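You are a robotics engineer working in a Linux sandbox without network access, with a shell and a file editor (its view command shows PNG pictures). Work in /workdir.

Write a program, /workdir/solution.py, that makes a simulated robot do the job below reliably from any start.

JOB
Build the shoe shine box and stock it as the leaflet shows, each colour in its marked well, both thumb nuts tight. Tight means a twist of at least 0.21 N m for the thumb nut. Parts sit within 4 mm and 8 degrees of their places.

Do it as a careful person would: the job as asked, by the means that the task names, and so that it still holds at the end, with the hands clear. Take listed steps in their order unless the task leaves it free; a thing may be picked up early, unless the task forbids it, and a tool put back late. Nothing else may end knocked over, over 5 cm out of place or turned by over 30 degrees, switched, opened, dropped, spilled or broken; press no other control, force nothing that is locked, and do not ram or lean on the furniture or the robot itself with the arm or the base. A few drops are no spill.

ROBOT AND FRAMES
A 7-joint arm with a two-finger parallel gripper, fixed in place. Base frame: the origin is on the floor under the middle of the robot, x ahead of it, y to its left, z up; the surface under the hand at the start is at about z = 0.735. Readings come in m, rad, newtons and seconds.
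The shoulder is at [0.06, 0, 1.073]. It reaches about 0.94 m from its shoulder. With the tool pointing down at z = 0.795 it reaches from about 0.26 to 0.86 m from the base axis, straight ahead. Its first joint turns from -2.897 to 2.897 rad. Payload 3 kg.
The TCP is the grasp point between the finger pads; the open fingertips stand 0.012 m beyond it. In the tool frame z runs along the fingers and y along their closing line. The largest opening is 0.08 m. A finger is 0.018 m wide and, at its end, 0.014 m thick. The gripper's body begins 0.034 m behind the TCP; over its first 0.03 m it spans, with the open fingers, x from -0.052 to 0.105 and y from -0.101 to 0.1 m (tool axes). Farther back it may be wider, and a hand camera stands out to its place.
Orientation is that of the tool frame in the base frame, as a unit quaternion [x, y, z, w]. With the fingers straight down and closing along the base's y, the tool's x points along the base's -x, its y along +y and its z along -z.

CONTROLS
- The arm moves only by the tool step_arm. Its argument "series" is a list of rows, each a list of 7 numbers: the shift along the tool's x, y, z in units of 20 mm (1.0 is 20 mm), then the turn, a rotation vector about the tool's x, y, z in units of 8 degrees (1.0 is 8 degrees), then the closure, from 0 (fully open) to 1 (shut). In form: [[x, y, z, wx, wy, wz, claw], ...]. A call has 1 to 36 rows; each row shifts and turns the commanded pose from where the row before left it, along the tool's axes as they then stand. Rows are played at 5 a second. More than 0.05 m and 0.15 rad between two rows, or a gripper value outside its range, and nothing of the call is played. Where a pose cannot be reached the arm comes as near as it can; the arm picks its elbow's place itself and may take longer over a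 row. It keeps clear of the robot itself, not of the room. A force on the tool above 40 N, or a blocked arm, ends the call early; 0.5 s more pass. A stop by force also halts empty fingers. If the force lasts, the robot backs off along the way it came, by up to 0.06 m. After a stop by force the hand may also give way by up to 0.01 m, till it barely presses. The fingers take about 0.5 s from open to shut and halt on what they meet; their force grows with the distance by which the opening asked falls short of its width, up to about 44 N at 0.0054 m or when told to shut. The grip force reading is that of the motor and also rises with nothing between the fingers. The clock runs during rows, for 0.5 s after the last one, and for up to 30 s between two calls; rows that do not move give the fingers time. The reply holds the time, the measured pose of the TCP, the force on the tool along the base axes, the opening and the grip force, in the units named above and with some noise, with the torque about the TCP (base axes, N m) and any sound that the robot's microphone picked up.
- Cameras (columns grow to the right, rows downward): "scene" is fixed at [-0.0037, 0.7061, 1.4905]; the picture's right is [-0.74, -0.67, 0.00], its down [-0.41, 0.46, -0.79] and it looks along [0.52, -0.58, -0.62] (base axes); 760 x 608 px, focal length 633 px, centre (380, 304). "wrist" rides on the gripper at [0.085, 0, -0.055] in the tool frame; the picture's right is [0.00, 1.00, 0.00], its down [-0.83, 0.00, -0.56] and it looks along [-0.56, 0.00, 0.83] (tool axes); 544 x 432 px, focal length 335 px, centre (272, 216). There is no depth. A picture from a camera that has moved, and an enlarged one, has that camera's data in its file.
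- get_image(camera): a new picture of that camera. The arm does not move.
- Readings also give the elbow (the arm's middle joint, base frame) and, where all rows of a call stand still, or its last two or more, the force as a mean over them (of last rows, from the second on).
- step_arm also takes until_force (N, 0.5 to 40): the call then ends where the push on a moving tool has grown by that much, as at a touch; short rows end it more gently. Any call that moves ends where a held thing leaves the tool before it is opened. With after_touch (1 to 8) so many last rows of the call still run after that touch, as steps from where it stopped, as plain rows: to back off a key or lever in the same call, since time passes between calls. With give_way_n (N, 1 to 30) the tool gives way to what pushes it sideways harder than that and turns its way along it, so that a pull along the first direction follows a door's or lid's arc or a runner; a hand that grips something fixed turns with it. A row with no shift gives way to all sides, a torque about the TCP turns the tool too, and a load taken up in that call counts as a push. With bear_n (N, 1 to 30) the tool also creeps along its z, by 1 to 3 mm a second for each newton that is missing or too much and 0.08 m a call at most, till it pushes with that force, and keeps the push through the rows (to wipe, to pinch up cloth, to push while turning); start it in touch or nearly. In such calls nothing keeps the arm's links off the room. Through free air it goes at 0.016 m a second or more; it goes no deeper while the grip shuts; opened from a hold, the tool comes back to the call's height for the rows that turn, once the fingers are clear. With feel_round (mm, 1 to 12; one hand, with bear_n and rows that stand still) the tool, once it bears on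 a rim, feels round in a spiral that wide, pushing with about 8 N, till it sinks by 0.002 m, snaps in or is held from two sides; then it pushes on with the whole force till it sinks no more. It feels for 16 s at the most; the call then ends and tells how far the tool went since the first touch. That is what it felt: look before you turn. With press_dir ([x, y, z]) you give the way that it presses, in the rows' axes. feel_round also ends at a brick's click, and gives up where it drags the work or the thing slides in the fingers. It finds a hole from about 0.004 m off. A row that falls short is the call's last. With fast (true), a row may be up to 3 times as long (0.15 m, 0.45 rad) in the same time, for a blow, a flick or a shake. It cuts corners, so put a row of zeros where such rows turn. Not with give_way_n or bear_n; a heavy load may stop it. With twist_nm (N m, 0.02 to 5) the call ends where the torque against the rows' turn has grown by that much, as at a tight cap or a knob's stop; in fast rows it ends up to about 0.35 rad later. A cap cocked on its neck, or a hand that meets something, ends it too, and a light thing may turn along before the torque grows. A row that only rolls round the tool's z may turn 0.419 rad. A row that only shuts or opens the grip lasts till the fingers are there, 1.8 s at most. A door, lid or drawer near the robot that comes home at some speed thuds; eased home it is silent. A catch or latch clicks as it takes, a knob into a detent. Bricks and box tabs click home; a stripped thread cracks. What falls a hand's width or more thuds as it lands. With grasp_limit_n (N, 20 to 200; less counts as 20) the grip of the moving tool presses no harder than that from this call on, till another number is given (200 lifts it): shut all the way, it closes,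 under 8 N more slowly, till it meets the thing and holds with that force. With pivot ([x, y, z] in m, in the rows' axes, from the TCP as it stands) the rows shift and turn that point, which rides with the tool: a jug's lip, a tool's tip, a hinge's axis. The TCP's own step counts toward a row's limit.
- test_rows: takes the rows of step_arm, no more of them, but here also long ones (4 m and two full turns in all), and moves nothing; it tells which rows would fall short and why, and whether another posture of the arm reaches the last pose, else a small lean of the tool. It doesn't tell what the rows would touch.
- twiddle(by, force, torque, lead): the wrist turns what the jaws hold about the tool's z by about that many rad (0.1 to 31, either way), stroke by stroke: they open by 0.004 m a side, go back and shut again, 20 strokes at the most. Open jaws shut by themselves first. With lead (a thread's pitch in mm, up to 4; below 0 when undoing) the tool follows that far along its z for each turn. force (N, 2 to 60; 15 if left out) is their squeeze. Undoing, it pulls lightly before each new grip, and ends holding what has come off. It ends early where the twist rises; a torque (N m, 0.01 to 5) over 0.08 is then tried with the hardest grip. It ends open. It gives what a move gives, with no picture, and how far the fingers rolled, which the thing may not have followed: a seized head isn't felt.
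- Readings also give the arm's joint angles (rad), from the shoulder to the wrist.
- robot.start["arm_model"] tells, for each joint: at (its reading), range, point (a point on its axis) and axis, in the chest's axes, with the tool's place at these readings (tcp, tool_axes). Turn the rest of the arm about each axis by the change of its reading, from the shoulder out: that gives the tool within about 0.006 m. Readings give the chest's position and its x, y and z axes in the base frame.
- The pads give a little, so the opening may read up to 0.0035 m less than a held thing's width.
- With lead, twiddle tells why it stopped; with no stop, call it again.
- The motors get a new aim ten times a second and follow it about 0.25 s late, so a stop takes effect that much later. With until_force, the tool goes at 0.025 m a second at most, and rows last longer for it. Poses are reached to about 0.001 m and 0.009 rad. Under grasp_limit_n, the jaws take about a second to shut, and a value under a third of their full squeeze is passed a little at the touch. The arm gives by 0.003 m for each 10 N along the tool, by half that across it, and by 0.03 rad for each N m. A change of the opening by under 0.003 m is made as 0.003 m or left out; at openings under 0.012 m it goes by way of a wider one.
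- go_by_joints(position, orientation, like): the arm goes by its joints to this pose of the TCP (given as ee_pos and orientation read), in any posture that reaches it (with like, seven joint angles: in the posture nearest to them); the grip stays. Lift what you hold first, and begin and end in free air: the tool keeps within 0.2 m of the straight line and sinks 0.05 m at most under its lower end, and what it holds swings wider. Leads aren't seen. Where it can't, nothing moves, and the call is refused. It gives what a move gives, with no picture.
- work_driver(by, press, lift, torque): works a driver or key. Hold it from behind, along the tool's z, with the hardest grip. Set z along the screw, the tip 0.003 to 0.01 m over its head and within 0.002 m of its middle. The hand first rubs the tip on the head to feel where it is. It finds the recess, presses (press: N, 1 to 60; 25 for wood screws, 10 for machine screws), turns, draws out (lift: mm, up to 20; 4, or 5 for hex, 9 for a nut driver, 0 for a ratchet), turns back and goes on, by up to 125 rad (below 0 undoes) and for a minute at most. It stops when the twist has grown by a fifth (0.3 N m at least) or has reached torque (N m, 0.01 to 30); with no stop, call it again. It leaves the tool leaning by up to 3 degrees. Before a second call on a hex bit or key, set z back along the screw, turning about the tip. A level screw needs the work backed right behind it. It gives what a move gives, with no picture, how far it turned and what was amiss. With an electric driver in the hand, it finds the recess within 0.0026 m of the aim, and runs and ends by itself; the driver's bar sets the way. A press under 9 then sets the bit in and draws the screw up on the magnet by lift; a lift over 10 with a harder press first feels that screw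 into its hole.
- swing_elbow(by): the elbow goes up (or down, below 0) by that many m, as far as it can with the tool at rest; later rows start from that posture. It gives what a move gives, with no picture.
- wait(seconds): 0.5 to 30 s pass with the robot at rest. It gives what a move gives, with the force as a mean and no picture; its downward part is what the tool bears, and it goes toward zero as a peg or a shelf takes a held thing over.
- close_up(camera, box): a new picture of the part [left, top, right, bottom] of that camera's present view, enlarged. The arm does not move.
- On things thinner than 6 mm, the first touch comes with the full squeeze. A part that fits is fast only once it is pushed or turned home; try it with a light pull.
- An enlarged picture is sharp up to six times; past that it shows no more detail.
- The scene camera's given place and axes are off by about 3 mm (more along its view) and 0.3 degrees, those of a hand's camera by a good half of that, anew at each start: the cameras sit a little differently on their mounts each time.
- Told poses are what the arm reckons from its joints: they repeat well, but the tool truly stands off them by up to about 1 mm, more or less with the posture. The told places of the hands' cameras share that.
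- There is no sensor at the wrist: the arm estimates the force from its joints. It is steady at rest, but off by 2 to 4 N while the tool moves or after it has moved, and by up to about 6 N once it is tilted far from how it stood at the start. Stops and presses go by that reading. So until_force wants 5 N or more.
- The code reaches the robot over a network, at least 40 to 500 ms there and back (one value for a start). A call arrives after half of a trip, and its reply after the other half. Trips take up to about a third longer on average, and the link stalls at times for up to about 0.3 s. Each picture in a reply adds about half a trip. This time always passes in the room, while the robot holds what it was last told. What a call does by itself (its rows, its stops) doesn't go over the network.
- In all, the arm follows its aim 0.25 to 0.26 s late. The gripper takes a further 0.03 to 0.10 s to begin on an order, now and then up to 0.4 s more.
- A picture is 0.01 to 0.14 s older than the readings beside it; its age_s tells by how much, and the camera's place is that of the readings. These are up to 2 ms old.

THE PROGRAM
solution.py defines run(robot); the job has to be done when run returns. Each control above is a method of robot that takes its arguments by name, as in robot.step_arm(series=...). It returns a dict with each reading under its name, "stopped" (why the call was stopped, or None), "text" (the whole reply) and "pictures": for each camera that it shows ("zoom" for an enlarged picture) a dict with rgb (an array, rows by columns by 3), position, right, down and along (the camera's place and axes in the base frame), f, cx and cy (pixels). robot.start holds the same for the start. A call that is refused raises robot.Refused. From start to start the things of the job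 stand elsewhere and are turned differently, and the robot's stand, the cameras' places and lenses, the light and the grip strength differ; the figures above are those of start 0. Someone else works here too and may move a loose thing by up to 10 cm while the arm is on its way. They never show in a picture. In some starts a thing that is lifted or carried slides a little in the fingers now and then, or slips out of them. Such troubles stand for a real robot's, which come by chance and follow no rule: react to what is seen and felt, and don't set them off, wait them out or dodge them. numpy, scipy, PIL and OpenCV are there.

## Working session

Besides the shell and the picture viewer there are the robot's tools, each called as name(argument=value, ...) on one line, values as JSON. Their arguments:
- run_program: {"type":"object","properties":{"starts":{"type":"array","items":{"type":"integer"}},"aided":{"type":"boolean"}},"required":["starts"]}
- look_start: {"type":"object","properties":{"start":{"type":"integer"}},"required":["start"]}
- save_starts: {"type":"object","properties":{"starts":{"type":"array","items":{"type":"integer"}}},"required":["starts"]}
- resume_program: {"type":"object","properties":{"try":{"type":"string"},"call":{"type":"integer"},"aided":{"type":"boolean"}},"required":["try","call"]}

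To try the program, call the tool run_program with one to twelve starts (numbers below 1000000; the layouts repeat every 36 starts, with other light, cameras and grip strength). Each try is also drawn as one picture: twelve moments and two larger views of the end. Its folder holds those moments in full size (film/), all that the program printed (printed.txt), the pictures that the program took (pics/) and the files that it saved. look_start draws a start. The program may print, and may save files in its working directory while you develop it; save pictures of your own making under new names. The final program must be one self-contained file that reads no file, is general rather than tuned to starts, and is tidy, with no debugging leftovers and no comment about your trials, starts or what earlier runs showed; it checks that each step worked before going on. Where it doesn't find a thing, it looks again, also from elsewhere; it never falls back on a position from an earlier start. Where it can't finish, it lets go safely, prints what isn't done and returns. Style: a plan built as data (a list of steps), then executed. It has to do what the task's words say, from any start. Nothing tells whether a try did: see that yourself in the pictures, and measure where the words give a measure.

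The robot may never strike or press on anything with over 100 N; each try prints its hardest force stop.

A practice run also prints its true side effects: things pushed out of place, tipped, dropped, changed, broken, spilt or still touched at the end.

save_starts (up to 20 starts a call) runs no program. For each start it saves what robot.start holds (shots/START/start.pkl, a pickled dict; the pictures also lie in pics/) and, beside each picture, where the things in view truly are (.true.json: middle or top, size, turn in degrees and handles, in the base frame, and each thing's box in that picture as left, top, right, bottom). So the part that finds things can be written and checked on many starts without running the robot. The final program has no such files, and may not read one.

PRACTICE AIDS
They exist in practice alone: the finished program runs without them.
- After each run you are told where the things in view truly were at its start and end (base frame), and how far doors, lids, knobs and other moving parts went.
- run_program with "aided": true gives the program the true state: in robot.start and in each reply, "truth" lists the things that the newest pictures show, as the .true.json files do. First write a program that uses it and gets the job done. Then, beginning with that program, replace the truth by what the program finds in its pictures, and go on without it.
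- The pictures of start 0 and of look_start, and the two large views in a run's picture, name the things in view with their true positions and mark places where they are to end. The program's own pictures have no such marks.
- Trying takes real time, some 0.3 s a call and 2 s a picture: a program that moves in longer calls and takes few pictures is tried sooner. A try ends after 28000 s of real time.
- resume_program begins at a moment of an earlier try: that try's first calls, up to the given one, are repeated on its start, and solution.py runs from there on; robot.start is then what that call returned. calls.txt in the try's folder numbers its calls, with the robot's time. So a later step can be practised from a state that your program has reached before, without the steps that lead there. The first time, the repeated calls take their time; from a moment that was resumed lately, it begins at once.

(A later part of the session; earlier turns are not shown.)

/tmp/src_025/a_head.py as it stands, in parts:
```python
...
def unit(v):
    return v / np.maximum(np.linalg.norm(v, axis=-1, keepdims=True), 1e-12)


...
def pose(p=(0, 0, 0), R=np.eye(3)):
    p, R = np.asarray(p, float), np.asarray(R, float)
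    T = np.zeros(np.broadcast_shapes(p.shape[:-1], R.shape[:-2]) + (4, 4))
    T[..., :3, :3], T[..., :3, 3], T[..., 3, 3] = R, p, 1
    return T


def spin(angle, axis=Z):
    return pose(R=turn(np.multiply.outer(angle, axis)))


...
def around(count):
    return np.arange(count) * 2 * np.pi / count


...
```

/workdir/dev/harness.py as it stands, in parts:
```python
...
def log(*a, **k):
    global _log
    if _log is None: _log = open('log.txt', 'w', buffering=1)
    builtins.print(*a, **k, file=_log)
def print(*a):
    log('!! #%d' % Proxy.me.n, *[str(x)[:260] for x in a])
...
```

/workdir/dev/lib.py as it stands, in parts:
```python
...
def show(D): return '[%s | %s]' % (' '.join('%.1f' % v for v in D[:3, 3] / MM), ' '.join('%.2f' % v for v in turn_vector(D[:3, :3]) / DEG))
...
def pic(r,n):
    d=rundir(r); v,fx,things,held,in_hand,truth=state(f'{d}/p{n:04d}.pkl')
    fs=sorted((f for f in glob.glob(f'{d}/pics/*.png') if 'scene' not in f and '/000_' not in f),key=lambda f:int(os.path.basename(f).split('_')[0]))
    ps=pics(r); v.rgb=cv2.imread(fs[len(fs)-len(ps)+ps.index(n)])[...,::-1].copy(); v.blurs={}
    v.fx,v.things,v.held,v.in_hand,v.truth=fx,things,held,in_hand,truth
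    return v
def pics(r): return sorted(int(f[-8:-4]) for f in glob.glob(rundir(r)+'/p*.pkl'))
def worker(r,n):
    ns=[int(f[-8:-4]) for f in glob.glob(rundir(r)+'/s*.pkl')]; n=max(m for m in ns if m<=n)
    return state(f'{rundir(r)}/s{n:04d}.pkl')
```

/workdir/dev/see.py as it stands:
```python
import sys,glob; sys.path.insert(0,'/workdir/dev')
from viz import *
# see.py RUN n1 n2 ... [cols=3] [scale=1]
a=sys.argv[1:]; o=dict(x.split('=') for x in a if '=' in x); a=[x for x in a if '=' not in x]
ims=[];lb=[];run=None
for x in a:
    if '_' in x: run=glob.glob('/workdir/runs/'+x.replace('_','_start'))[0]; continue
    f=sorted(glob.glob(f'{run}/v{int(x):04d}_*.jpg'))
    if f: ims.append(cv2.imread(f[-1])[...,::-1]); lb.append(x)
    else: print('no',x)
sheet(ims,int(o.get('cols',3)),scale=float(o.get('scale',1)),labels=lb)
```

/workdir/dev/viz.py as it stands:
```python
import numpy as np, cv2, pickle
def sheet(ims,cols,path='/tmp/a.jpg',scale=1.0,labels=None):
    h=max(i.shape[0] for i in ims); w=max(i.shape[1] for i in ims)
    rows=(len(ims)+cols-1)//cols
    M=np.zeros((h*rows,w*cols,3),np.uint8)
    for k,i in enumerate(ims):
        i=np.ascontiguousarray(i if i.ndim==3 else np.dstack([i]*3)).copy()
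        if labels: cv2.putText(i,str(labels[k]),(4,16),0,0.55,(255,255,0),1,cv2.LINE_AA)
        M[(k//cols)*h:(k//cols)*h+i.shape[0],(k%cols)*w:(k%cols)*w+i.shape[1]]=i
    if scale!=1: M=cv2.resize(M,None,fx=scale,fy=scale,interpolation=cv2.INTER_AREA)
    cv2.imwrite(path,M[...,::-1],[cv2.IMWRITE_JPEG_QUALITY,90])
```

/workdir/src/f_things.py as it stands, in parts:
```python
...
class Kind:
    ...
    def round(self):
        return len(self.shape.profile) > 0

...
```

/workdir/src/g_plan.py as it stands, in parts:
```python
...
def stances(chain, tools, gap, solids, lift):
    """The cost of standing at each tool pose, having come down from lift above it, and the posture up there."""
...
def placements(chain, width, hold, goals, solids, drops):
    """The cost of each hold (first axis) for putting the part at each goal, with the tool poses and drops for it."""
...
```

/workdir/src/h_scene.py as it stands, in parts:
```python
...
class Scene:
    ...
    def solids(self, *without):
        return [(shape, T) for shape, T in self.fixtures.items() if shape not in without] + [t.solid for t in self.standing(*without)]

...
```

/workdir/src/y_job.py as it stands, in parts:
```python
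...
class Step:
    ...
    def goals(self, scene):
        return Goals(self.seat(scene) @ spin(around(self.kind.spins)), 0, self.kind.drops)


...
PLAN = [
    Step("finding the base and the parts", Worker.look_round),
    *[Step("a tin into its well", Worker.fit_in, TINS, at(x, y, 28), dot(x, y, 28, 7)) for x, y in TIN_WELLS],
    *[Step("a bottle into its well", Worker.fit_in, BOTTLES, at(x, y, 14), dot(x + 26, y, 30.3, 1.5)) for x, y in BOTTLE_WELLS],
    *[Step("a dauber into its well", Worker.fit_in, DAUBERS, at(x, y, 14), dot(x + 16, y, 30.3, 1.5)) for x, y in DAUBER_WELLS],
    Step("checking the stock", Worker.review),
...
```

run_program(starts=[1,4,6,11,12,14,15,19,20,21,24,25], aided=true)

```text
start 1: the program ran to its end; ended at 839 s after 486 calls; force stops 0; side effects: none; picture: runs/026_start1/film.png
truly, at the start (base frame, m): shine box base middle [0.366, 0.459, 0.818], turned -40.0 degrees; green end panel middle [0.049, 0.746, 0.805], turned 43.0 degrees; red side panel middle [0.215, 0.685, 0.769], turned 43.0 degrees; green end panel middle [0.164, 0.854, 0.805], turned 43.0 degrees; red side panel middle [0.245, 0.652, 0.769], turned 43.0 degrees; yellow divider middle [0.187, 0.714, 0.769], turned 43.0 degrees; foot rest middle [0.146, 0.758, 0.762], turned 43.0 degrees; black polish tin middle [0.579, 0.084, 0.753], turned 29.0 degrees; black dauber middle [0.713, 0.146, 0.779], turned -135.0 degrees; brown polish tin middle [0.529, 0.206, 0.753], turned 140.0 degrees; brown dauber middle [0.537, 0.33, 0.787], turned -168.0 degrees; cream polish tin middle [0.431, 0.183, 0.75], turned 46.0 degrees; cream dauber middle [0.785, 0.171, 0.746], turned -135.0 degrees; blue bottle middle [0.658, 0.197, 0.789], turned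 62.0 degrees; white bottle middle [0.727, 0.439, 0.75], turned -47.0 degrees; thumb nut middle [0.571, 0.27, 0.751], turned -68.0 degrees
truly, at the end (base frame, m): shine box base middle [0.366, 0.459, 0.818], turned -40.0 degrees; green end panel middle [0.049, 0.746, 0.805], turned 43.0 degrees; red side panel middle [0.215, 0.685, 0.769], turned 43.0 degrees; green end panel middle [0.164, 0.854, 0.805], turned 43.0 degrees; red side panel middle [0.245, 0.652, 0.769], turned 43.0 degrees; yellow divider middle [0.187, 0.714, 0.769], turned 43.0 degrees; foot rest middle [0.146, 0.758, 0.762], turned 43.0 degrees; black polish tin middle [0.373, 0.406, 0.773], turned 47.0 degrees; black dauber middle [0.713, 0.146, 0.779], turned -135.0 degrees; brown polish tin middle [0.418, 0.461, 0.773], turned 176.0 degrees; brown dauber middle [0.336, 0.484, 0.793], turned -42.0 degrees; cream polish tin middle [0.434, 0.403, 0.773], turned 111.0 degrees; cream dauber middle [0.326, 0.514, 0.775], turned 95.0 degrees; blue bottle middle [0.276, 0.488, 0.795], turned 7.0 degrees; white bottle middle [0.319, 0.542, 0.795], turned 121.0 degrees; thumb nut middle [0.571, 0.27, 0.751], turned -68.0 degrees
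done 7 of 23

start 4: the program ran to its end; ended at 4318 s after 2231 calls; force stops 0; side effects: none; picture: runs/026_start4/film.png
truly, at the start (base frame, m): shine box base middle [0.501, 0.527, 0.818], turned -49.0 degrees; green end panel middle [0.116, 0.736, 0.805], turned 47.0 degrees; red side panel middle [0.285, 0.686, 0.769], turned 47.0 degrees; green end panel middle [0.223, 0.851, 0.805], turned 47.0 degrees; red side panel middle [0.318, 0.655, 0.769], turned 47.0 degrees; yellow divider middle [0.256, 0.713, 0.769], turned 47.0 degrees; foot rest middle [0.212, 0.754, 0.762], turned 47.0 degrees; black polish tin middle [0.628, 0.296, 0.753], turned 94.0 degrees; black dauber middle [0.647, 0.233, 0.787], turned -102.0 degrees; brown polish tin middle [0.539, 0.171, 0.753], turned 97.0 degrees; brown dauber middle [0.71, 0.455, 0.779], turned -168.0 degrees; cream polish tin middle [0.61, 0.131, 0.753], turned -50.0 degrees; cream dauber middle [0.794, 0.286, 0.787], turned -21.0 degrees; blue bottle middle [0.772, 0.35, 0.789], turned -38.0 degrees; white bottle middle [0.533, 0.289, 0.75], turned -140.0 degrees; thumb nut middle [0.897, 0.263, 0.743], turned -6.0 degrees
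truly, at the end (base frame, m): shine box base middle [0.501, 0.527, 0.818], turned -49.0 degrees; green end panel middle [0.116, 0.736, 0.805], turned 47.0 degrees; red side panel middle [0.285, 0.686, 0.769], turned 47.0 degrees; green end panel middle [0.223, 0.851, 0.805], turned 47.0 degrees; red side panel middle [0.318, 0.655, 0.769], turned 47.0 degrees; yellow divider middle [0.256, 0.713, 0.769], turned 47.0 degrees; foot rest middle [0.212, 0.754, 0.762], turned 47.0 degrees; black polish tin middle [0.498, 0.475, 0.773], turned 152.0 degrees; black dauber middle [0.647, 0.233, 0.787], turned -102.0 degrees; brown polish tin middle [0.552, 0.522, 0.773], turned 139.0 degrees; brown dauber middle [0.71, 0.455, 0.779], turned -168.0 degrees; cream polish tin middle [0.559, 0.461, 0.773], turned 21.0 degrees; cream dauber middle [0.794, 0.286, 0.787], turned -21.0 degrees; blue bottle middle [0.772, 0.35, 0.789], turned -38.0 degrees; white bottle middle [0.659, 0.054, 0.758], turned -85.0 degrees; thumb nut middle [0.897, 0.263, 0.743], turned -6.0 degrees
done 4 of 23

start 6: the program ran to its end; ended at 1165 s after 784 calls; force stops 0; side effects: none; picture: runs/026_start6/film.png
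truly, at the start (base frame, m): shine box base middle [0.422, 0.37, 0.818], turned -43.0 degrees; green end panel middle [0.047, 0.6, 0.805], turned 47.0 degrees; red side panel middle [0.216, 0.549, 0.769], turned 47.0 degrees; green end panel middle [0.155, 0.715, 0.805], turned 47.0 degrees; red side panel middle [0.249, 0.518, 0.769], turned 47.0 degrees; yellow divider middle [0.187, 0.577, 0.769], turned 47.0 degrees; foot rest middle [0.143, 0.618, 0.762], turned 47.0 degrees; black polish tin middle [0.607, 0.038, 0.753], turned 56.0 degrees; black dauber middle [0.683, -0.03, 0.779], turned 173.0 degrees; brown polish tin middle [0.484, 0.14, 0.753], turned -145.0 degrees; brown dauber middle [0.656, 0.314, 0.787], turned 8.0 degrees; cream polish tin middle [0.536, 0.188, 0.753], turned -109.0 degrees; cream dauber middle [0.8, 0.234, 0.779], turned -5.0 degrees; blue bottle middle [0.727, 0.26, 0.789], turned 133.0 degrees; white bottle middle [0.877, 0.217, 0.75], turned 137.0 degrees; thumb nut middle [0.677, 0.119, 0.751], turned -51.0 degrees
truly, at the end (base frame, m): shine box base middle [0.422, 0.37, 0.818], turned -43.0 degrees; green end panel middle [0.047, 0.6, 0.805], turned 47.0 degrees; red side panel middle [0.216, 0.549, 0.769], turned 47.0 degrees; green end panel middle [0.155, 0.715, 0.805], turned 47.0 degrees; red side panel middle [0.249, 0.518, 0.769], turned 47.0 degrees; yellow divider middle [0.187, 0.577, 0.769], turned 47.0 degrees; foot rest middle [0.143, 0.618, 0.762], turned 47.0 degrees; black polish tin middle [0.425, 0.316, 0.773], turned 88.0 degrees; black dauber middle [0.365, 0.365, 0.793], turned -110.0 degrees; brown polish tin middle [0.474, 0.37, 0.773], turned -128.0 degrees; brown dauber middle [0.394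, 0.396, 0.793], turned 115.0 degrees; cream polish tin middle [0.486, 0.309, 0.773], turned -3.0 degrees; cream dauber middle [0.424, 0.426, 0.793], turned -4.0 degrees; blue bottle middle [0.334, 0.404, 0.795], turned 76.0 degrees; white bottle middle [0.382, 0.455, 0.795], turned 166.0 degrees; thumb nut middle [0.677, 0.119, 0.751], turned -51.0 degrees
done 10 of 23

start 11: the program ran to its end; ended at 644 s after 363 calls; force stops 0; side effects: none; picture: runs/026_start11/film.png
truly, at the start (base frame, m): shine box base middle [0.579, 0.075, 0.818], turned -84.0 degrees; green end panel middle [0.454, 0.494, 0.805], turned 0.0 degrees; red side panel middle [0.533, 0.336, 0.769], turned 0.0 degrees; green end panel middle [0.612, 0.494, 0.805], turned 0.0 degrees; red side panel middle [0.533, 0.291, 0.769], turned 0.0 degrees; yellow divider middle [0.533, 0.376, 0.769], turned 0.0 degrees; foot rest middle [0.533, 0.436, 0.762], turned 0.0 degrees; black polish tin middle [0.436, -0.4, 0.751], turned 25.0 degrees; black dauber middle [0.458, -0.264, 0.787], turned 67.0 degrees; brown polish tin middle [0.412, -0.201, 0.753], turned -25.0 degrees; brown dauber middle [0.588, -0.432, 0.748], turned -170.0 degrees; cream polish tin middle [0.488, -0.178, 0.753], turned 177.0 degrees; cream dauber middle [0.682, -0.381, 0.787], turned -109.0 degrees; blue bottle middle [0.587, -0.142, 0.789], turned -97.0 degrees; white bottle middle [0.543, -0.406, 0.781], turned 35.0 degrees; thumb nut middle [0.556, -0.229, 0.751], turned 141.0 degrees
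truly, at the end (base frame, m): shine box base middle [0.579, 0.075, 0.818], turned -84.0 degrees; green end panel middle [0.454, 0.494, 0.805], turned 0.0 degrees; red side panel middle [0.533, 0.336, 0.769], turned 0.0 degrees; green end panel middle [0.612, 0.494, 0.805], turned 0.0 degrees; red side panel middle [0.533, 0.291, 0.769], turned 0.0 degrees; yellow divider middle [0.533, 0.376, 0.769], turned 0.0 degrees; foot rest middle [0.533, 0.436, 0.762], turned 0.0 degrees; black polish tin middle [0.548, 0.033, 0.773], turned 81.0 degrees; black dauber middle [0.533, 0.109, 0.793], turned 133.0 degrees; brown polish tin middle [0.618, 0.04, 0.773], turned 11.0 degrees; brown dauber middle [0.576, 0.112, 0.793], turned -3.0 degrees; cream polish tin middle [0.587, -0.013, 0.773], turned -132.0 degrees; cream dauber middle [0.618, 0.117, 0.793], turned -104.0 degrees; blue bottle middle [0.537, 0.158, 0.795], turned -151.0 degrees; white bottle middle [0.604, 0.166, 0.795], turned 56.0 degrees; thumb nut middle [0.556, -0.229, 0.751], turned 141.0 degrees
done 10 of 23

start 12: the program ran to its end; ended at 4476 s after 2258 calls; force stops 0; side effects: none; picture: runs/026_start12/film.png
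truly, at the start (base frame, m): shine box base middle [0.405, 0.427, 0.818], turned -46.0 degrees; green end panel middle [0.044, 0.682, 0.805], turned 43.0 degrees; red side panel middle [0.21, 0.621, 0.769], turned 43.0 degrees; green end panel middle [0.159, 0.791, 0.805], turned 43.0 degrees; red side panel middle [0.241, 0.589, 0.769], turned 43.0 degrees; yellow divider middle [0.183, 0.65, 0.769], turned 43.0 degrees; foot rest middle [0.142, 0.694, 0.762], turned 43.0 degrees; black polish tin middle [0.649, 0.051, 0.753], turned 104.0 degrees; black dauber middle [0.52, 0.029, 0.779], turned 175.0 degrees; brown polish tin middle [0.461, 0.157, 0.753], turned -2.0 degrees; brown dauber middle [0.64, 0.126, 0.787], turned 10.0 degrees; cream polish tin middle [0.804, 0.205, 0.753], turned 61.0 degrees; cream dauber middle [0.757, 0.147, 0.787], turned -113.0 degrees; blue bottle middle [0.539, 0.331, 0.764], turned 55.0 degrees; white bottle middle [0.634, 0.343, 0.789], turned 76.0 degrees; thumb nut middle [0.686, 0.26, 0.751], turned -36.0 degrees
truly, at the end (base frame, m): shine box base middle [0.405, 0.427, 0.818], turned -46.0 degrees; green end panel middle [0.044, 0.682, 0.805], turned 43.0 degrees; red side panel middle [0.21, 0.621, 0.769], turned 43.0 degrees; green end panel middle [0.159, 0.791, 0.805], turned 43.0 degrees; red side panel middle [0.241, 0.589, 0.769], turned 43.0 degrees; yellow divider middle [0.183, 0.65, 0.769], turned 43.0 degrees; foot rest middle [0.142, 0.694, 0.762], turned 43.0 degrees; black polish tin middle [0.405, 0.374, 0.773], turned 178.0 degrees; black dauber middle [0.52, 0.029, 0.779], turned 175.0 degrees; brown polish tin middle [0.457, 0.424, 0.773], turned 27.0 degrees; brown dauber middle [0.665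, 0.094, 0.787], turned 0.0 degrees; cream polish tin middle [0.466, 0.364, 0.773], turned 120.0 degrees; cream dauber middle [0.757, 0.147, 0.787], turned -113.0 degrees; blue bottle middle [0.548, 0.155, 0.758], turned -114.0 degrees; white bottle middle [0.369, 0.513, 0.795], turned 60.0 degrees; thumb nut middle [0.686, 0.26, 0.751], turned -36.0 degrees
done 5 of 23

start 14: the program ran to its end; ended at 666 s after 441 calls; force stops 0; side effects: none; picture: runs/026_start14/film.png
truly, at the start (base frame, m): shine box base middle [0.485, 0.307, 0.818], turned -46.0 degrees; green end panel middle [0.128, 0.555, 0.805], turned 41.0 degrees; red side panel middle [0.292, 0.489, 0.769], turned 41.0 degrees; green end panel middle [0.247, 0.66, 0.805], turned 41.0 degrees; red side panel middle [0.322, 0.455, 0.769], turned 41.0 degrees; yellow divider middle [0.266, 0.519, 0.769], turned 41.0 degrees; foot rest middle [0.226, 0.564, 0.762], turned 41.0 degrees; black polish tin middle [0.763, -0.078, 0.752], turned 113.0 degrees; black dauber middle [0.782, 0.037, 0.787], turned -73.0 degrees; brown polish tin middle [0.761, 0.197, 0.753], turned -69.0 degrees; brown dauber middle [0.899, 0.086, 0.787], turned -19.0 degrees; cream polish tin middle [0.643, -0.014, 0.753], turned -45.0 degrees; cream dauber middle [0.687, -0.142, 0.779], turned -8.0 degrees; blue bottle middle [0.62, 0.201, 0.762], turned -16.0 degrees; white bottle middle [0.783, 0.127, 0.789], turned 179.0 degrees; thumb nut middle [0.581, 0.098, 0.751], turned -2.0 degrees
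truly, at the end (base frame, m): shine box base middle [0.485, 0.307, 0.818], turned -46.0 degrees; green end panel middle [0.128, 0.555, 0.805], turned 41.0 degrees; red side panel middle [0.292, 0.489, 0.769], turned 41.0 degrees; green end panel middle [0.247, 0.66, 0.805], turned 41.0 degrees; red side panel middle [0.322, 0.455, 0.769], turned 41.0 degrees; yellow divider middle [0.266, 0.519, 0.769], turned 41.0 degrees; foot rest middle [0.226, 0.564, 0.762], turned 41.0 degrees; black polish tin middle [0.485, 0.255, 0.773], turned 178.0 degrees; black dauber middle [0.428, 0.305, 0.793], turned -12.0 degrees; brown polish tin middle [0.536, 0.303, 0.773], turned 20.0 degrees; brown dauber middle [0.459, 0.334, 0.793], turned -33.0 degrees; cream polish tin middle [0.544, 0.242, 0.773], turned 43.0 degrees; cream dauber middle [0.489, 0.363, 0.793], turned 21.0 degrees; blue bottle middle [0.399, 0.348, 0.795], turned -93.0 degrees; white bottle middle [0.448, 0.394, 0.795], turned 178.0 degrees; thumb nut middle [0.581, 0.098, 0.751], turned -2.0 degrees
done 10 of 23

start 15: the program ran to its end; ended at 583 s after 378 calls; force stops 0; side effects: none; picture: runs/026_start15/film.png
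truly, at the start (base frame, m): shine box base middle [0.403, 0.346, 0.818], turned -45.0 degrees; green end panel middle [0.038, 0.572, 0.805], turned 48.0 degrees; red side panel middle [0.208, 0.524, 0.769], turned 48.0 degrees; green end panel middle [0.145, 0.689, 0.805], turned 48.0 degrees; red side panel middle [0.3, 0.489, 0.761], turned 45.0 degrees; yellow divider middle [0.179, 0.551, 0.769], turned 48.0 degrees; foot rest middle [0.135, 0.591, 0.762], turned 48.0 degrees; black polish tin middle [0.601, -0.086, 0.753], turned -132.0 degrees; black dauber middle [0.657, 0.099, 0.787], turned -145.0 degrees; brown polish tin middle [0.531, 0.166, 0.753], turned -6.0 degrees; brown dauber middle [0.596, 0.133, 0.787], turned -44.0 degrees; cream polish tin middle [0.594, 0.001, 0.753], turned 56.0 degrees; cream dauber middle [0.784, 0.173, 0.787], turned -127.0 degrees; blue bottle middle [0.707, 0.158, 0.789], turned -142.0 degrees; white bottle middle [0.603, 0.298, 0.75], turned 40.0 degrees; thumb nut middle [0.477, 0.112, 0.751], turned 179.0 degrees
truly, at the end (base frame, m): shine box base middle [0.403, 0.346, 0.818], turned -45.0 degrees; green end panel middle [0.038, 0.572, 0.805], turned 48.0 degrees; red side panel middle [0.208, 0.524, 0.769], turned 48.0 degrees; green end panel middle [0.145, 0.689, 0.805], turned 48.0 degrees; red side panel middle [0.3, 0.489, 0.761], turned 45.0 degrees; yellow divider middle [0.179, 0.551, 0.769], turned 48.0 degrees; foot rest middle [0.135, 0.591, 0.762], turned 48.0 degrees; black polish tin middle [0.405, 0.294, 0.773], turned -87.0 degrees; black dauber middle [0.346, 0.343, 0.793], turned -85.0 degrees; brown polish tin middle [0.455, 0.344, 0.773], turned 87.0 degrees; brown dauber middle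 [0.376, 0.374, 0.793], turned 76.0 degrees; cream polish tin middle [0.465, 0.285, 0.773], turned 161.0 degrees; cream dauber middle [0.407, 0.403, 0.793], turned -127.0 degrees; blue bottle middle [0.317, 0.384, 0.795], turned 158.0 degrees; white bottle middle [0.364, 0.433, 0.795], turned 114.0 degrees; thumb nut middle [0.477, 0.112, 0.751], turned 178.0 degrees
done 10 of 23

start 19: the program ran to its end; ended at 505 s after 305 calls; force stops 0; side effects: none; picture: runs/026_start19/film.png
truly, at the start (base frame, m): shine box base middle [0.507, 0.452, 0.818], turned -43.0 degrees; green end panel middle [0.122, 0.669, 0.805], turned 45.0 degrees; red side panel middle [0.29, 0.615, 0.769], turned 45.0 degrees; green end panel middle [0.233, 0.782, 0.805], turned 45.0 degrees; red side panel middle [0.322, 0.583, 0.769], turned 45.0 degrees; yellow divider middle [0.262, 0.643, 0.769], turned 45.0 degrees; foot rest middle [0.219, 0.685, 0.762], turned 45.0 degrees; black polish tin middle [0.768, 0.122, 0.753], turned 106.0 degrees; black dauber middle [0.647, 0.276, 0.787], turned -15.0 degrees; brown polish tin middle [0.605, 0.132, 0.753], turned -117.0 degrees; brown dauber middle [0.719, 0.199, 0.787], turned 137.0 degrees; cream polish tin middle [0.89, 0.206, 0.753], turned 11.0 degrees; cream dauber middle [0.774, 0.367, 0.787], turned 48.0 degrees; blue bottle middle [0.718, 0.445, 0.75], turned -139.0 degrees; white bottle middle [0.687, 0.139, 0.789], turned 30.0 degrees; thumb nut middle [0.628, 0.062, 0.744], turned 80.0 degrees
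truly, at the end (base frame, m): shine box base middle [0.507, 0.452, 0.818], turned -43.0 degrees; green end panel middle [0.122, 0.669, 0.805], turned 45.0 degrees; red side panel middle [0.29, 0.615, 0.769], turned 45.0 degrees; green end panel middle [0.233, 0.782, 0.805], turned 45.0 degrees; red side panel middle [0.322, 0.583, 0.769], turned 45.0 degrees; yellow divider middle [0.262, 0.643, 0.769], turned 45.0 degrees; foot rest middle [0.219, 0.685, 0.762], turned 45.0 degrees; black polish tin middle [0.51, 0.4, 0.773], turned 19.0 degrees; black dauber middle [0.647, 0.276, 0.787], turned -15.0 degrees; brown polish tin middle [0.559, 0.452, 0.773], turned -69.0 degrees; brown dauber middle [0.719, 0.199, 0.787], turned 137.0 degrees; cream polish tin middle [0.572, 0.392, 0.773], turned -77.0 degrees; cream dauber middle [0.774, 0.367, 0.787], turned 48.0 degrees; blue bottle middle [0.718, 0.445, 0.75], turned -139.0 degrees; white bottle middle [0.465, 0.537, 0.795], turned 32.0 degrees; thumb nut middle [0.628, 0.062, 0.744], turned 80.0 degrees
done 5 of 23

start 20: the program ran to its end; ended at 910 s after 547 calls; force stops 0; side effects: none; picture: runs/026_start20/film.png
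truly, at the start (base frame, m): shine box base middle [0.467, 0.342, 0.818], turned -42.0 degrees; green end panel middle [0.101, 0.579, 0.805], turned 45.0 degrees; red side panel middle [0.269, 0.523, 0.769], turned 45.0 degrees; green end panel middle [0.213, 0.691, 0.805], turned 45.0 degrees; red side panel middle [0.314, 0.457, 0.761], turned -135.0 degrees; yellow divider middle [0.24, 0.552, 0.769], turned 45.0 degrees; foot rest middle [0.198, 0.594, 0.762], turned 45.0 degrees; black polish tin middle [0.653, -0.109, 0.75], turned 149.0 degrees; black dauber middle [0.711, 0.266, 0.787], turned 70.0 degrees; brown polish tin middle [0.743, 0.042, 0.753], turned -43.0 degrees; brown dauber middle [0.814, 0.107, 0.787], turned -114.0 degrees; cream polish tin middle [0.619, 0.007, 0.753], turned -45.0 degrees; cream dauber middle [0.709, 0.187, 0.787], turned -41.0 degrees; blue bottle middle [0.612, 0.173, 0.789], turned -137.0 degrees; white bottle middle [0.937, 0.157, 0.75], turned 135.0 degrees; thumb nut middle [0.549, 0.061, 0.751], turned -135.0 degrees
truly, at the end (base frame, m): shine box base middle [0.467, 0.342, 0.818], turned -42.0 degrees; green end panel middle [0.101, 0.579, 0.805], turned 45.0 degrees; red side panel middle [0.269, 0.523, 0.769], turned 45.0 degrees; green end panel middle [0.213, 0.691, 0.805], turned 45.0 degrees; red side panel middle [0.314, 0.457, 0.761], turned -135.0 degrees; yellow divider middle [0.24, 0.552, 0.769], turned 45.0 degrees; foot rest middle [0.198, 0.594, 0.762], turned 45.0 degrees; black polish tin middle [0.472, 0.29, 0.773], turned -57.0 degrees; black dauber middle [0.41, 0.335, 0.793], turned 133.0 degrees; brown polish tin middle [0.519, 0.343, 0.773], turned -10.0 degrees; brown dauber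 middle [0.439, 0.367, 0.793], turned 9.0 degrees; cream polish tin middle [0.533, 0.282, 0.773], turned 64.0 degrees; cream dauber middle [0.467, 0.399, 0.793], turned -37.0 degrees; blue bottle middle [0.378, 0.375, 0.795], turned 136.0 degrees; white bottle middle [0.423, 0.426, 0.795], turned -96.0 degrees; thumb nut middle [0.549, 0.061, 0.751], turned -135.0 degrees
done 10 of 23

start 21: the program ran to its end; ended at 677 s after 425 calls; force stops 0; side effects: none; picture: runs/026_start21/film.png
truly, at the start (base frame, m): shine box base middle [0.498, 0.321, 0.818], turned -42.0 degrees; green end panel middle [0.145, 0.561, 0.805], turned 43.0 degrees; red side panel middle [0.311, 0.501, 0.769], turned 43.0 degrees; green end panel middle [0.26, 0.67, 0.805], turned 43.0 degrees; red side panel middle [0.342, 0.468, 0.769], turned 43.0 degrees; yellow divider middle [0.283, 0.53, 0.769], turned 43.0 degrees; foot rest middle [0.242, 0.574, 0.762], turned 43.0 degrees; black polish tin middle [0.805, 0.105, 0.753], turned 1.0 degrees; black dauber middle [0.784, 0.012, 0.787], turned -39.0 degrees; brown polish tin middle [0.883, 0.059, 0.753], turned -172.0 degrees; brown dauber middle [0.536, 0.024, 0.787], turned -69.0 degrees; cream polish tin middle [0.812, -0.045, 0.753], turned 165.0 degrees; cream dauber middle [0.899, 0.173, 0.746], turned 141.0 degrees; blue bottle middle [0.6, 0.165, 0.76], turned 49.0 degrees; white bottle middle [0.67, 0.06, 0.789], turned -43.0 degrees; thumb nut middle [0.745, 0.232, 0.751], turned -61.0 degrees
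truly, at the end (base frame, m): shine box base middle [0.498, 0.321, 0.818], turned -42.0 degrees; green end panel middle [0.145, 0.561, 0.805], turned 43.0 degrees; red side panel middle [0.311, 0.501, 0.769], turned 43.0 degrees; green end panel middle [0.26, 0.67, 0.805], turned 43.0 degrees; red side panel middle [0.342, 0.468, 0.769], turned 43.0 degrees; yellow divider middle [0.283, 0.53, 0.769], turned 43.0 degrees; foot rest middle [0.242, 0.574, 0.762], turned 43.0 degrees; black polish tin middle [0.503, 0.27, 0.773], turned -10.0 degrees; black dauber middle [0.441, 0.315, 0.793], turned 40.0 degrees; brown polish tin middle [0.551, 0.323, 0.773], turned 71.0 degrees; brown dauber middle [0.47, 0.347, 0.793], turned 69.0 degrees; cream polish tin middle [0.565, 0.262, 0.773], turned 94.0 degrees; cream dauber middle [0.497, 0.378, 0.793], turned -60.0 degrees; blue bottle middle [0.41, 0.356, 0.795], turned 12.0 degrees; white bottle middle [0.455, 0.406, 0.795], turned -25.0 degrees; thumb nut middle [0.745, 0.232, 0.751], turned -61.0 degrees
done 10 of 23

start 24: the program ran to its end; ended at 1087 s after 506 calls; force stops 0; side effects: none; picture: runs/026_start24/film.png
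truly, at the start (base frame, m): shine box base middle [0.439, 0.31, 0.818], turned -42.0 degrees; green end panel middle [0.07, 0.56, 0.805], turned 38.0 degrees; red side panel middle [0.23, 0.484, 0.769], turned 38.0 degrees; green end panel middle [0.195, 0.658, 0.805], turned 38.0 degrees; red side panel middle [0.257, 0.449, 0.769], turned 38.0 degrees; yellow divider middle [0.205, 0.516, 0.769], turned 38.0 degrees; foot rest middle [0.168, 0.563, 0.762], turned 38.0 degrees; black polish tin middle [0.604, -0.126, 0.751], turned 73.0 degrees; black dauber middle [0.742, -0.085, 0.746], turned 39.0 degrees; brown polish tin middle [0.479, 0.009, 0.752], turned -30.0 degrees; brown dauber middle [0.666, 0.18, 0.787], turned 8.0 degrees; cream polish tin middle [0.631, 0.074, 0.753], turned -36.0 degrees; cream dauber middle [0.586, 0.168, 0.787], turned -168.0 degrees; blue bottle middle [0.773, 0.241, 0.75], turned -47.0 degrees; white bottle middle [0.699, 0.005, 0.789], turned 77.0 degrees; thumb nut middle [0.668, 0.284, 0.743], turned -47.0 degrees
truly, at the end (base frame, m): shine box base middle [0.439, 0.31, 0.818], turned -42.0 degrees; green end panel middle [0.07, 0.56, 0.805], turned 38.0 degrees; red side panel middle [0.23, 0.484, 0.769], turned 38.0 degrees; green end panel middle [0.195, 0.658, 0.805], turned 38.0 degrees; red side panel middle [0.257, 0.449, 0.769], turned 38.0 degrees; yellow divider middle [0.205, 0.516, 0.769], turned 38.0 degrees; foot rest middle [0.168, 0.563, 0.762], turned 38.0 degrees; black polish tin middle [0.444, 0.257, 0.773], turned 166.0 degrees; black dauber middle [0.742, -0.085, 0.746], turned 39.0 degrees; brown polish tin middle [0.49, 0.31, 0.773], turned 51.0 degrees; brown dauber middle [0.666, 0.18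, 0.787], turned 8.0 degrees; cream polish tin middle [0.503, 0.251, 0.773], turned -18.0 degrees; cream dauber middle [0.586, 0.168, 0.787], turned -168.0 degrees; blue bottle middle [0.351, 0.345, 0.795], turned 60.0 degrees; white bottle middle [0.397, 0.394, 0.795], turned 95.0 degrees; thumb nut middle [0.668, 0.284, 0.743], turned -47.0 degrees
done 6 of 23

start 25: the program ran to its end; ended at 1654 s after 894 calls; force stops 0; side effects: none; picture: runs/026_start25/film.png
truly, at the start (base frame, m): shine box base middle [0.384, 0.421, 0.818], turned -41.0 degrees; green end panel middle [0.01, 0.639, 0.805], turned 47.0 degrees; red side panel middle [0.179, 0.589, 0.769], turned 47.0 degrees; green end panel middle [0.118, 0.754, 0.805], turned 47.0 degrees; red side panel middle [0.212, 0.558, 0.769], turned 47.0 degrees; yellow divider middle [0.15, 0.616, 0.769], turned 47.0 degrees; foot rest middle [0.106, 0.657, 0.762], turned 47.0 degrees; black polish tin middle [0.49, 0.108, 0.753], turned -9.0 degrees; black dauber middle [0.615, 0.026, 0.787], turned 96.0 degrees; brown polish tin middle [0.799, 0.165, 0.751], turned -33.0 degrees; brown dauber middle [0.693, 0.064, 0.787], turned 148.0 degrees; cream polish tin middle [0.582, 0.189, 0.753], turned -141.0 degrees; cream dauber middle [0.703, 0.276, 0.787], turned 26.0 degrees; blue bottle middle [0.674, 0.423, 0.75], turned 142.0 degrees; white bottle middle [0.544, 0.329, 0.759], turned 64.0 degrees; thumb nut middle [0.767, 0.266, 0.751], turned 58.0 degrees
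truly, at the end (base frame, m): shine box base middle [0.384, 0.421, 0.818], turned -41.0 degrees; green end panel middle [0.01, 0.639, 0.805], turned 47.0 degrees; red side panel middle [0.179, 0.589, 0.769], turned 47.0 degrees; green end panel middle [0.118, 0.754, 0.805], turned 47.0 degrees; red side panel middle [0.212, 0.558, 0.769], turned 47.0 degrees; yellow divider middle [0.15, 0.616, 0.769], turned 47.0 degrees; foot rest middle [0.106, 0.657, 0.762], turned 47.0 degrees; black polish tin middle [0.39, 0.369, 0.773], turned 7.0 degrees; black dauber middle [0.615, 0.026, 0.787], turned 96.0 degrees; brown polish tin middle [0.438, 0.423, 0.773], turned 67.0 degrees; brown dauber middle [0.357, 0.446, 0.793], turned -73.0 degrees; cream polish tin middle [0.451, 0.363, 0.773], turned -62.0 degrees; cream dauber middle [0.529, 0.442, 0.746], turned 44.0 degrees; blue bottle middle [0.296, 0.455, 0.795], turned -49.0 degrees; white bottle middle [0.341, 0.506, 0.795], turned 124.0 degrees; thumb nut middle [0.767, 0.266, 0.751], turned 58.0 degrees
done 7 of 23
```

```bash
cd /workdir; cat > dev/tr.sh <<'E'
# tr.sh RUN [max lines] : troubles of each start
for d in /workdir/runs/$1_start*; do echo "== ${d##*start} $(tail -1 $d/log.txt | cut -c1-60)"; grep '^!!\|Error' $d/log.txt | cut -c4-${3:-130} | head -${2:-8}; done
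E
sh dev/tr.sh 026 9
```

```text
== 1 done 7 of 23
#136 lost black tin near [0.58 0.08 0.84]
#136 a tin into its well: the black tin has left the fingers
#188 set aside white bottle
#371 lost cream dauber near [0.36 0.52 0.79]
#386 a dauber into its well: the cream dauber does not sit right
#394 set aside cream dauber
#400 a dauber into its well: there is no way to take the cream dauber
#408 set aside cream dauber
#414 a dauber into its well: there is no way to take the cream dauber
== 11 done 10 of 23
#124 a tin into its well: the black tin is not where it was
#133 lost black tin near [ 0.44 -0.4   0.75]
== 12 done 5 of 23
#183 set aside blue bottle
#215 set aside blue bottle
#247 set aside blue bottle
#279 set aside blue bottle
#311 set aside blue bottle
#343 set aside blue bottle
#375 set aside blue bottle
#407 set aside blue bottle
#433 a bottle into its well: there is no way to take the blue bottle
== 14 done 10 of 23
#189 set aside blue bottle
#283 lost brown dauber near [0.84 0.16 1.04]
#283 a dauber into its well: the brown dauber has left the fingers
#310 lost brown dauber near [0.83 0.16 0.92]
#310 a dauber into its well: the brown dauber has left the fingers
== 15 done 10 of 23
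#153 set aside white bottle
== 19 done 5 of 23
#199 set aside blue bottle
#205 a bottle into its well: there is no way to take the blue bottle
#213 set aside blue bottle
#219 a bottle into its well: there is no way to take the blue bottle
#227 set aside blue bottle
#233 a bottle into its well: there is no way to take the blue bottle
#241 set aside blue bottle
#247 a bottle into its well: there is no way to take the blue bottle
#255 set aside blue bottle
== 20 done 10 of 23
#151 set aside white bottle
#157 set aside brown dauber
#189 set aside white bottle
#287 lost blue bottle near [0.53 0.28 0.97]
#287 a bottle into its well: the blue bottle has left the fingers
#304 set aside blue bottle
#336 set aside blue bottle
#368 set aside brown dauber
== 21 done 10 of 23
#191 set aside blue bottle
#308 set aside cream dauber
== 24 done 6 of 23
#184 set aside blue bottle
#216 set aside blue bottle
#294 lost brown dauber near [0.67 0.18 0.77]
#309 lost brown dauber near [0.67 0.18 0.77]
#315 lost brown dauber near [0.67 0.18 0.77]
#330 set aside brown dauber
#344 a dauber into its well: the fingers closed to 0 mm on the brown dauber
#353 set aside brown dauber
#367 a dauber into its well: the fingers closed to 0 mm on the brown dauber
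== 25 done 7 of 23
#156 set aside white bottle
#188 set aside white bottle
#222 lost white bottle near [0.52 0.17 0.79]
#247 lost white bottle near [0.54 0.19 0.87]
#247 a bottle into its well: the white bottle has left the fingers
#309 set aside blue bottle
#341 set aside blue bottle
#373 set aside blue bottle
#405 set aside blue bottle
== 4 done 4 of 23
#158 set aside white bottle
#190 lost white bottle near [0.62 0.1  0.76]
#205 set aside white bottle
#237 set aside white bottle
#269 set aside white bottle
#301 set aside white bottle
#333 set aside white bottle
#365 set aside white bottle
#397 set aside white bottle
== 6 done 10 of 23
#158 set aside white bottle
#164 set aside cream dauber
#196 set aside white bottle
#230 set aside white bottle
#262 set aside white bottle
#294 set aside white bottle
#326 set aside white bottle
#358 set aside white bottle
#390 set aside white bottle
```

```bash
cd /workdir && cat > /tmp/tp.py <<'E'
import sys; sys.path.insert(0,'/workdir/dev')
from lib import *
def st(r,n):
    w=worker(r,n); v=pic(r,min(p for p in pics(r) if p>n)); w.scene.things=v.things; w.scene.fixtures=v.fx; w.scene.held=None; return w
for r,n,name,k in (('026_12',215,'blue bottle',5),('026_4',237,'white bottle',4),('026_6',262,'white bottle',4),('026_19',199,'blue bottle',5)):
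    w=st(r,n); sc=w.scene; ch=w.arm.chain
    t=[t for t in sc.things if str(t)==name][0]
    print(r,t.centre,t.pose[:3,2],unit(ch.shoulder-t.centre))
    G=PLAN[k].goals(sc)
    for width,holds,costs in t.kind.grips:
        tools=(t.pose@spin(around(24))@holds[:,None])
        pk=stances(ch,tools.reshape(-1,4,4),width+.007,sc.solids(t),.19)[0].reshape(len(holds),-1)
        pk2=np.where(tools[...,2,0]>-.45,pk,np.inf)
        pl=placements(ch,width,holds,G.poses,sc.solids(t),(0,))[0]
        for i in range(len(holds)):
            if np.isfinite(pk[i]).any() and abs(holds[i][2,2])>.4 and holds[i][2,3]>.045: print('  ',width,show(holds[i]@spin(np.pi,Y)),pk[i].min().round(1),pk2[i].min().round(1),pl[i].min().round(1))
E
python /tmp/tp.py
```

```text
026_12 [0.523 0.168 0.758] [-0.941 -0.338  0.   ] [-0.792 -0.287  0.539]
   0.021 [6.1 0.0 86.5 | 0.00 60.00 0.00] 6.0 inf 0.6
   0.021 [-2.6 0.0 81.5 | -0.00 -120.00 -0.00] 2.4 inf inf
   0.021 [-6.1 0.0 79.5 | -0.00 -120.00 -0.00] 1.9 inf inf
   0.021 [2.6 0.0 81.5 | 0.00 120.00 0.00] 1.5 1.5 inf
   0.021 [6.1 0.0 79.5 | 0.00 120.00 0.00] 1.1 1.1 inf
   0.03 [1.7 0.0 49.0 | 0.00 120.00 0.00] 2.0 2.0 inf
   0.03 [6.1 0.0 46.5 | 0.00 120.00 0.00] 0.3 0.3 inf
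026_4 [0.658 0.054 0.758] [-0.996 -0.091 -0.001] [-0.882 -0.08   0.464]
   0.021 [-2.6 0.0 84.5 | 0.00 -60.00 0.00] 3.7 3.7 inf
   0.021 [-6.1 0.0 86.5 | 0.00 -60.00 0.00] 2.8 2.8 inf
   0.021 [2.6 0.0 84.5 | 0.00 60.00 0.00] 2.3 inf 0.7
   0.021 [6.1 0.0 86.5 | 0.00 60.00 0.00] 1.2 inf 0.6
   0.021 [-2.6 0.0 81.5 | -0.00 -120.00 -0.00] 2.1 inf inf
   0.021 [-6.1 0.0 79.5 | -0.00 -120.00 -0.00] 1.2 inf inf
   0.021 [2.6 0.0 81.5 | 0.00 120.00 0.00] 1.3 1.3 inf
   0.021 [6.1 0.0 79.5 | 0.00 120.00 0.00] 0.3 0.3 inf
   0.021 [2.1 0.0 80.9 | 0.00 135.00 0.00] 1.6 1.6 inf
   0.021 [4.9 0.0 78.1 | 0.00 135.00 0.00] 0.6 0.6 inf
   0.03 [-1.7 0.0 51.0 | 0.00 -60.00 0.00] 5.7 5.7 inf
   0.03 [-6.1 0.0 53.5 | 0.00 -60.00 0.00] 4.2 4.2 inf
   0.03 [1.7 0.0 51.0 | 0.00 60.00 0.00] 2.9 inf inf
   0.03 [6.1 0.0 53.5 | 0.00 60.00 0.00] 1.4 inf 2.0
   0.03 [-1.7 0.0 49.0 | -0.00 -120.00 -0.00] 2.7 inf inf
   0.03 [-6.1 0.0 46.5 | -0.00 -120.00 -0.00] 1.2 inf inf
   0.03 [1.7 0.0 49.0 | 0.00 120.00 0.00] 1.8 1.8 inf
   0.03 [6.1 0.0 46.5 | 0.00 120.00 0.00] 0.3 0.3 inf
   0.03 [1.4 0.0 48.6 | 0.00 135.00 0.00] 2.2 2.2 inf
   0.03 [4.9 0.0 45.1 | 0.00 135.00 0.00] 0.6 0.6 inf
026_6 [0.521 0.131 0.759] [-0.911  0.412 -0.009] [-0.804 -0.228  0.549]
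   0.021 [-2.6 0.0 81.5 | -0.00 -120.00 -0.00] 1.9 inf inf
   0.021 [-6.1 0.0 79.5 | -0.00 -120.00 -0.00] 1.1 inf inf
   0.021 [2.6 0.0 81.5 | 0.00 120.00 0.00] 1.2 1.2 inf
   0.021 [6.1 0.0 79.5 | 0.00 120.00 0.00] 0.3 0.3 inf
   0.03 [-6.1 0.0 53.5 | 0.00 -60.00 0.00] 2.1 2.1 inf
   0.03 [6.1 0.0 53.5 | 0.00 60.00 0.00] 3.9 inf 0.5
026_19 [0.719 0.446 0.752] [-0.646  0.763 -0.005] [-0.768 -0.519  0.374]
```

```bash
cd /workdir && grep -n "#3[3-9][0-9] " runs/026_start1/log.txt | cut -c1-190 | head -40; grep  "#2[89][0-9] \|#3[0-4][0-9] " runs/026_start24/log.txt | cut -c1-170 | head -30; python dev/see.py 026_19 196 199 026_24 291 294 026_1 361 371 cols=3
```

```text
166:   #330 refit brown dauber q0.47 n216 [-0.2 2.0 0.5 | 2.00 0.55 -0.00] tilt 2
167:   #330 locate brown dauber q0.47 n216 [-0.2 2.0 0.5 | 2.00 0.55 -0.00] tilt 2
168:   #330 refit brown dauber q0.44 n217 [0.6 -2.2 -0.4 | 0.00 -0.00 -0.00] tilt 0
169:   #330 refit brown dauber q0.47 n216 [-0.6 2.2 0.4 | 1.76 0.28 -0.00] tilt 2
170:   #330 locate brown dauber q0.47 n216 [-0.6 2.2 0.4 | 1.76 0.28 -0.00] tilt 2
172:   #337 refit cream dauber q0.59 n258 [-1.1 2.5 0.1 | 2.45 1.21 -0.00] tilt 85
173:   #337 locate cream dauber q0.59 n258 [-1.1 2.5 0.1 | 2.45 1.21 -0.00] tilt 85
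174:   #337 take cream dauber cost 12.5 gap 28 hold [6.1 0.0 43.5 | 0.00 60.00 0.00] tool z [-0.29  0.31 -0.91]
175:   #341 refit cream dauber q0.82 n31 [0.8 0.2 1.5 | -0.12 0.35 0.00] tilt 85
176:   #341 refit cream dauber q0.60 n288 [-0.2 0.1 0.1 | 0.07 0.24 -0.00] tilt 85
177:   #343 refit cream dauber q0.57 n121 [-0.1 0.3 0.8 | -0.28 -1.03 -0.00] tilt 86
178:   #343 refit cream dauber q0.54 n409 [-0.2 0.1 0.0 | 0.12 0.19 0.00] tilt 85
179:   T #346 held cream dauber in tool [ 5.4 -0.3  4.6], believed [3.2 0.  5.1] tilt 85
180:   #347 gap 13.0
181:   #349 load q0.60 n55 [-0.8 0.0 -0.0 | -0.08 0.02 0.00]
182:   #354 load q0.66 n55 [0.2 0.1 0.0 | 0.00 -0.14 -0.00]
183:   #354 base q0.66 n370 [0.3 0.7 0.3 | -0.01 -0.02 0.13]
184:   #356 load q0.68 n55 [0.4 0.1 0.0 | 0.10 -0.21 0.00]
185:   #356 base q0.70 n322 [0.3 -0.0 0.2 | -0.01 -0.11 0.03]
186:   #360 release at [-37.8 42.6 13.4 | 0.15 -0.13 45.27] force [-0.4  3.  -2. ]
187:   T #362 cream dauber moved [0.364, 0.515, 0.795] -> [0.347, 0.512, 0.803] tilt 0 -> 33 yaw 123.0 -> 125.0 (tcp [0.37 0.52 0.82])
188:   T #363 cream dauber moved [0.347, 0.512, 0.803] -> [0.326, 0.514, 0.775] tilt 33 -> 83 yaw 125.0 -> 95.0 (tcp [0.37 0.51 0.95])
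189:   #365 base q0.64 n388 [-0.3 0.1 0.1 | -0.03 -0.01 0.04]
190:   #365 refit cream dauber q0.28 n73 [1.9 -0.6 1.1 | -1.25 -1.97 0.01] tilt 2
191:   #365 locate cream dauber q0.33 n65 [2.0 1.3 3.6 | -2.73 1.57 -0.01] tilt 3
192:   #371 refit cream dauber q0.15 n213 [-0.6 -0.2 1.8 | 1.01 -0.44 0.00] tilt 1
193:   #371 locate cream dauber q0.21 n210 [0.4 -1.2 -0.1 | 3.41 -2.60 0.01] tilt 5
194:!! #371 lost cream dauber near [0.36 0.52 0.79]
195:   #380 identify ['cream dauber [0.33 0.51 0.78] t83']
196:   #386 refit cream dauber q0.59 n213 [0.3 0.3 -0.0 | 0.51 -0.43 0.00] tilt 84
197:   #386 locate cream dauber q0.59 n213 [0.3 0.3 -0.0 | 0.51 -0.43 0.00] tilt 84
198:   #386 refit cream dauber q0.59 n213 [0.0 0.0 -0.0 | 0.01 -0.00 0.00] tilt 84
199:   #386 locate cream dauber q0.59 n213 [0.0 0.0 -0.0 | 0.01 -0.00 0.00] tilt 84
200:!! #386 a dauber into its well: the cream dauber does not sit right
201:   #394 refit cream dauber q0.59 n212 [-0.2 -0.2 -0.1 | 0.09 0.10 -0.00] tilt 84
202:   #394 locate cream dauber q0.59 n212 [-0.2 -0.2 -0.1 | 0.09 0.10 -0.00] tilt 84
203:!! #394 set aside cream dauber
   #281 base q0.00 n0 [0.0 0.0 0.0 | 0.00 0.00 0.00]
   #281 refit blue bottle q0.00 n0 [0.0 0.0 0.0 | 0.00 0.00 0.00] tilt 1
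   #281 locate blue bottle q0.00 n0 [0.0 0.0 0.0 | 0.00 0.00 0.00] tilt 1
   #287 refit blue bottle q0.61 n224 [0.3 0.4 0.4 | 0.36 0.12 -0.00] tilt 0
   #287 locate blue bottle q0.61 n224 [0.3 0.4 0.4 | 0.36 0.12 -0.00] tilt 0
   #287 refit blue bottle q0.61 n224 [0.2 0.2 -0.0 | -0.00 0.00 -0.00] tilt 0
   #287 refit blue bottle q0.61 n224 [-0.2 -0.2 0.0 | -0.16 0.12 -0.00] tilt 0
   #287 locate blue bottle q0.61 n224 [-0.2 -0.2 0.0 | -0.16 0.12 -0.00] tilt 0
   #294 refit brown dauber q0.32 n254 [1.5 -0.2 -0.1 | 0.85 -1.27 0.00] tilt 3
   #294 locate brown dauber q0.32 n254 [1.5 -0.2 -0.1 | 0.85 -1.27 0.00] tilt 3
!! #294 lost brown dauber near [0.67 0.18 0.77]
   #303 identify ['brown dauber [0.67 0.18 0.78] t1']
   #309 refit brown dauber q0.28 n255 [1.4 -0.9 -2.0 | -0.85 -1.23 0.00] tilt 1
   #309 locate brown dauber q0.35 n254 [4.3 -2.5 -1.9 | 0.54 0.36 0.01] tilt 1
!! #309 lost brown dauber near [0.67 0.18 0.77]
   #309 identify ['brown dauber [0.5  0.3  0.78] t1']
   #315 refit brown dauber q0.24 n191 [1.5 4.8 -1.1 | 3.66 -1.25 -0.01] tilt 5
   #315 locate brown dauber q0.33 n194 [-7.0 -2.6 3.0 | 4.28 1.62 -0.02] tilt 6
!! #315 lost brown dauber near [0.67 0.18 0.77]
   #324 identify ['brown dauber [0.48 0.32 0.77] t62']
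   #330 refit brown dauber q0.22 n108 [-3.5 0.9 -2.2 | 3.14 5.05 0.07] tilt 64
   #330 locate brown dauber q0.40 n173 [7.0 0.3 -0.9 | -3.40 -9.33 0.38] tilt 60
!! #330 set aside brown dauber
   #336 refit brown dauber q0.42 n170 [-0.4 1.3 -0.0 | 0.67 -0.32 0.00] tilt 61
   #336 locate brown dauber q0.42 n170 [-0.4 1.3 -0.0 | 0.67 -0.32 0.00] tilt 61
   #336 take brown dauber cost 9.1 gap 28 hold [2.6 0.0 26.5 | 0.00 60.00 0.00] tool z [-0.04 -0.02 -1.  ]
   #340 refit brown dauber q0.33 n76 [-3.0 -1.4 -1.9 | -0.17 1.18 0.00] tilt 59
   #340 refit brown dauber q0.37 n265 [-0.2 -0.4 0.0 | -0.04 0.10 -0.00] tilt 60
   #342 refit brown dauber q0.30 n77 [-1.1 0.0 -1.9 | -0.00 0.79 0.00] tilt 60
   #342 refit brown dauber q0.35 n356 [0.0 0.0 0.0 | 0.13 0.03 -0.00] tilt 60
no 361
```

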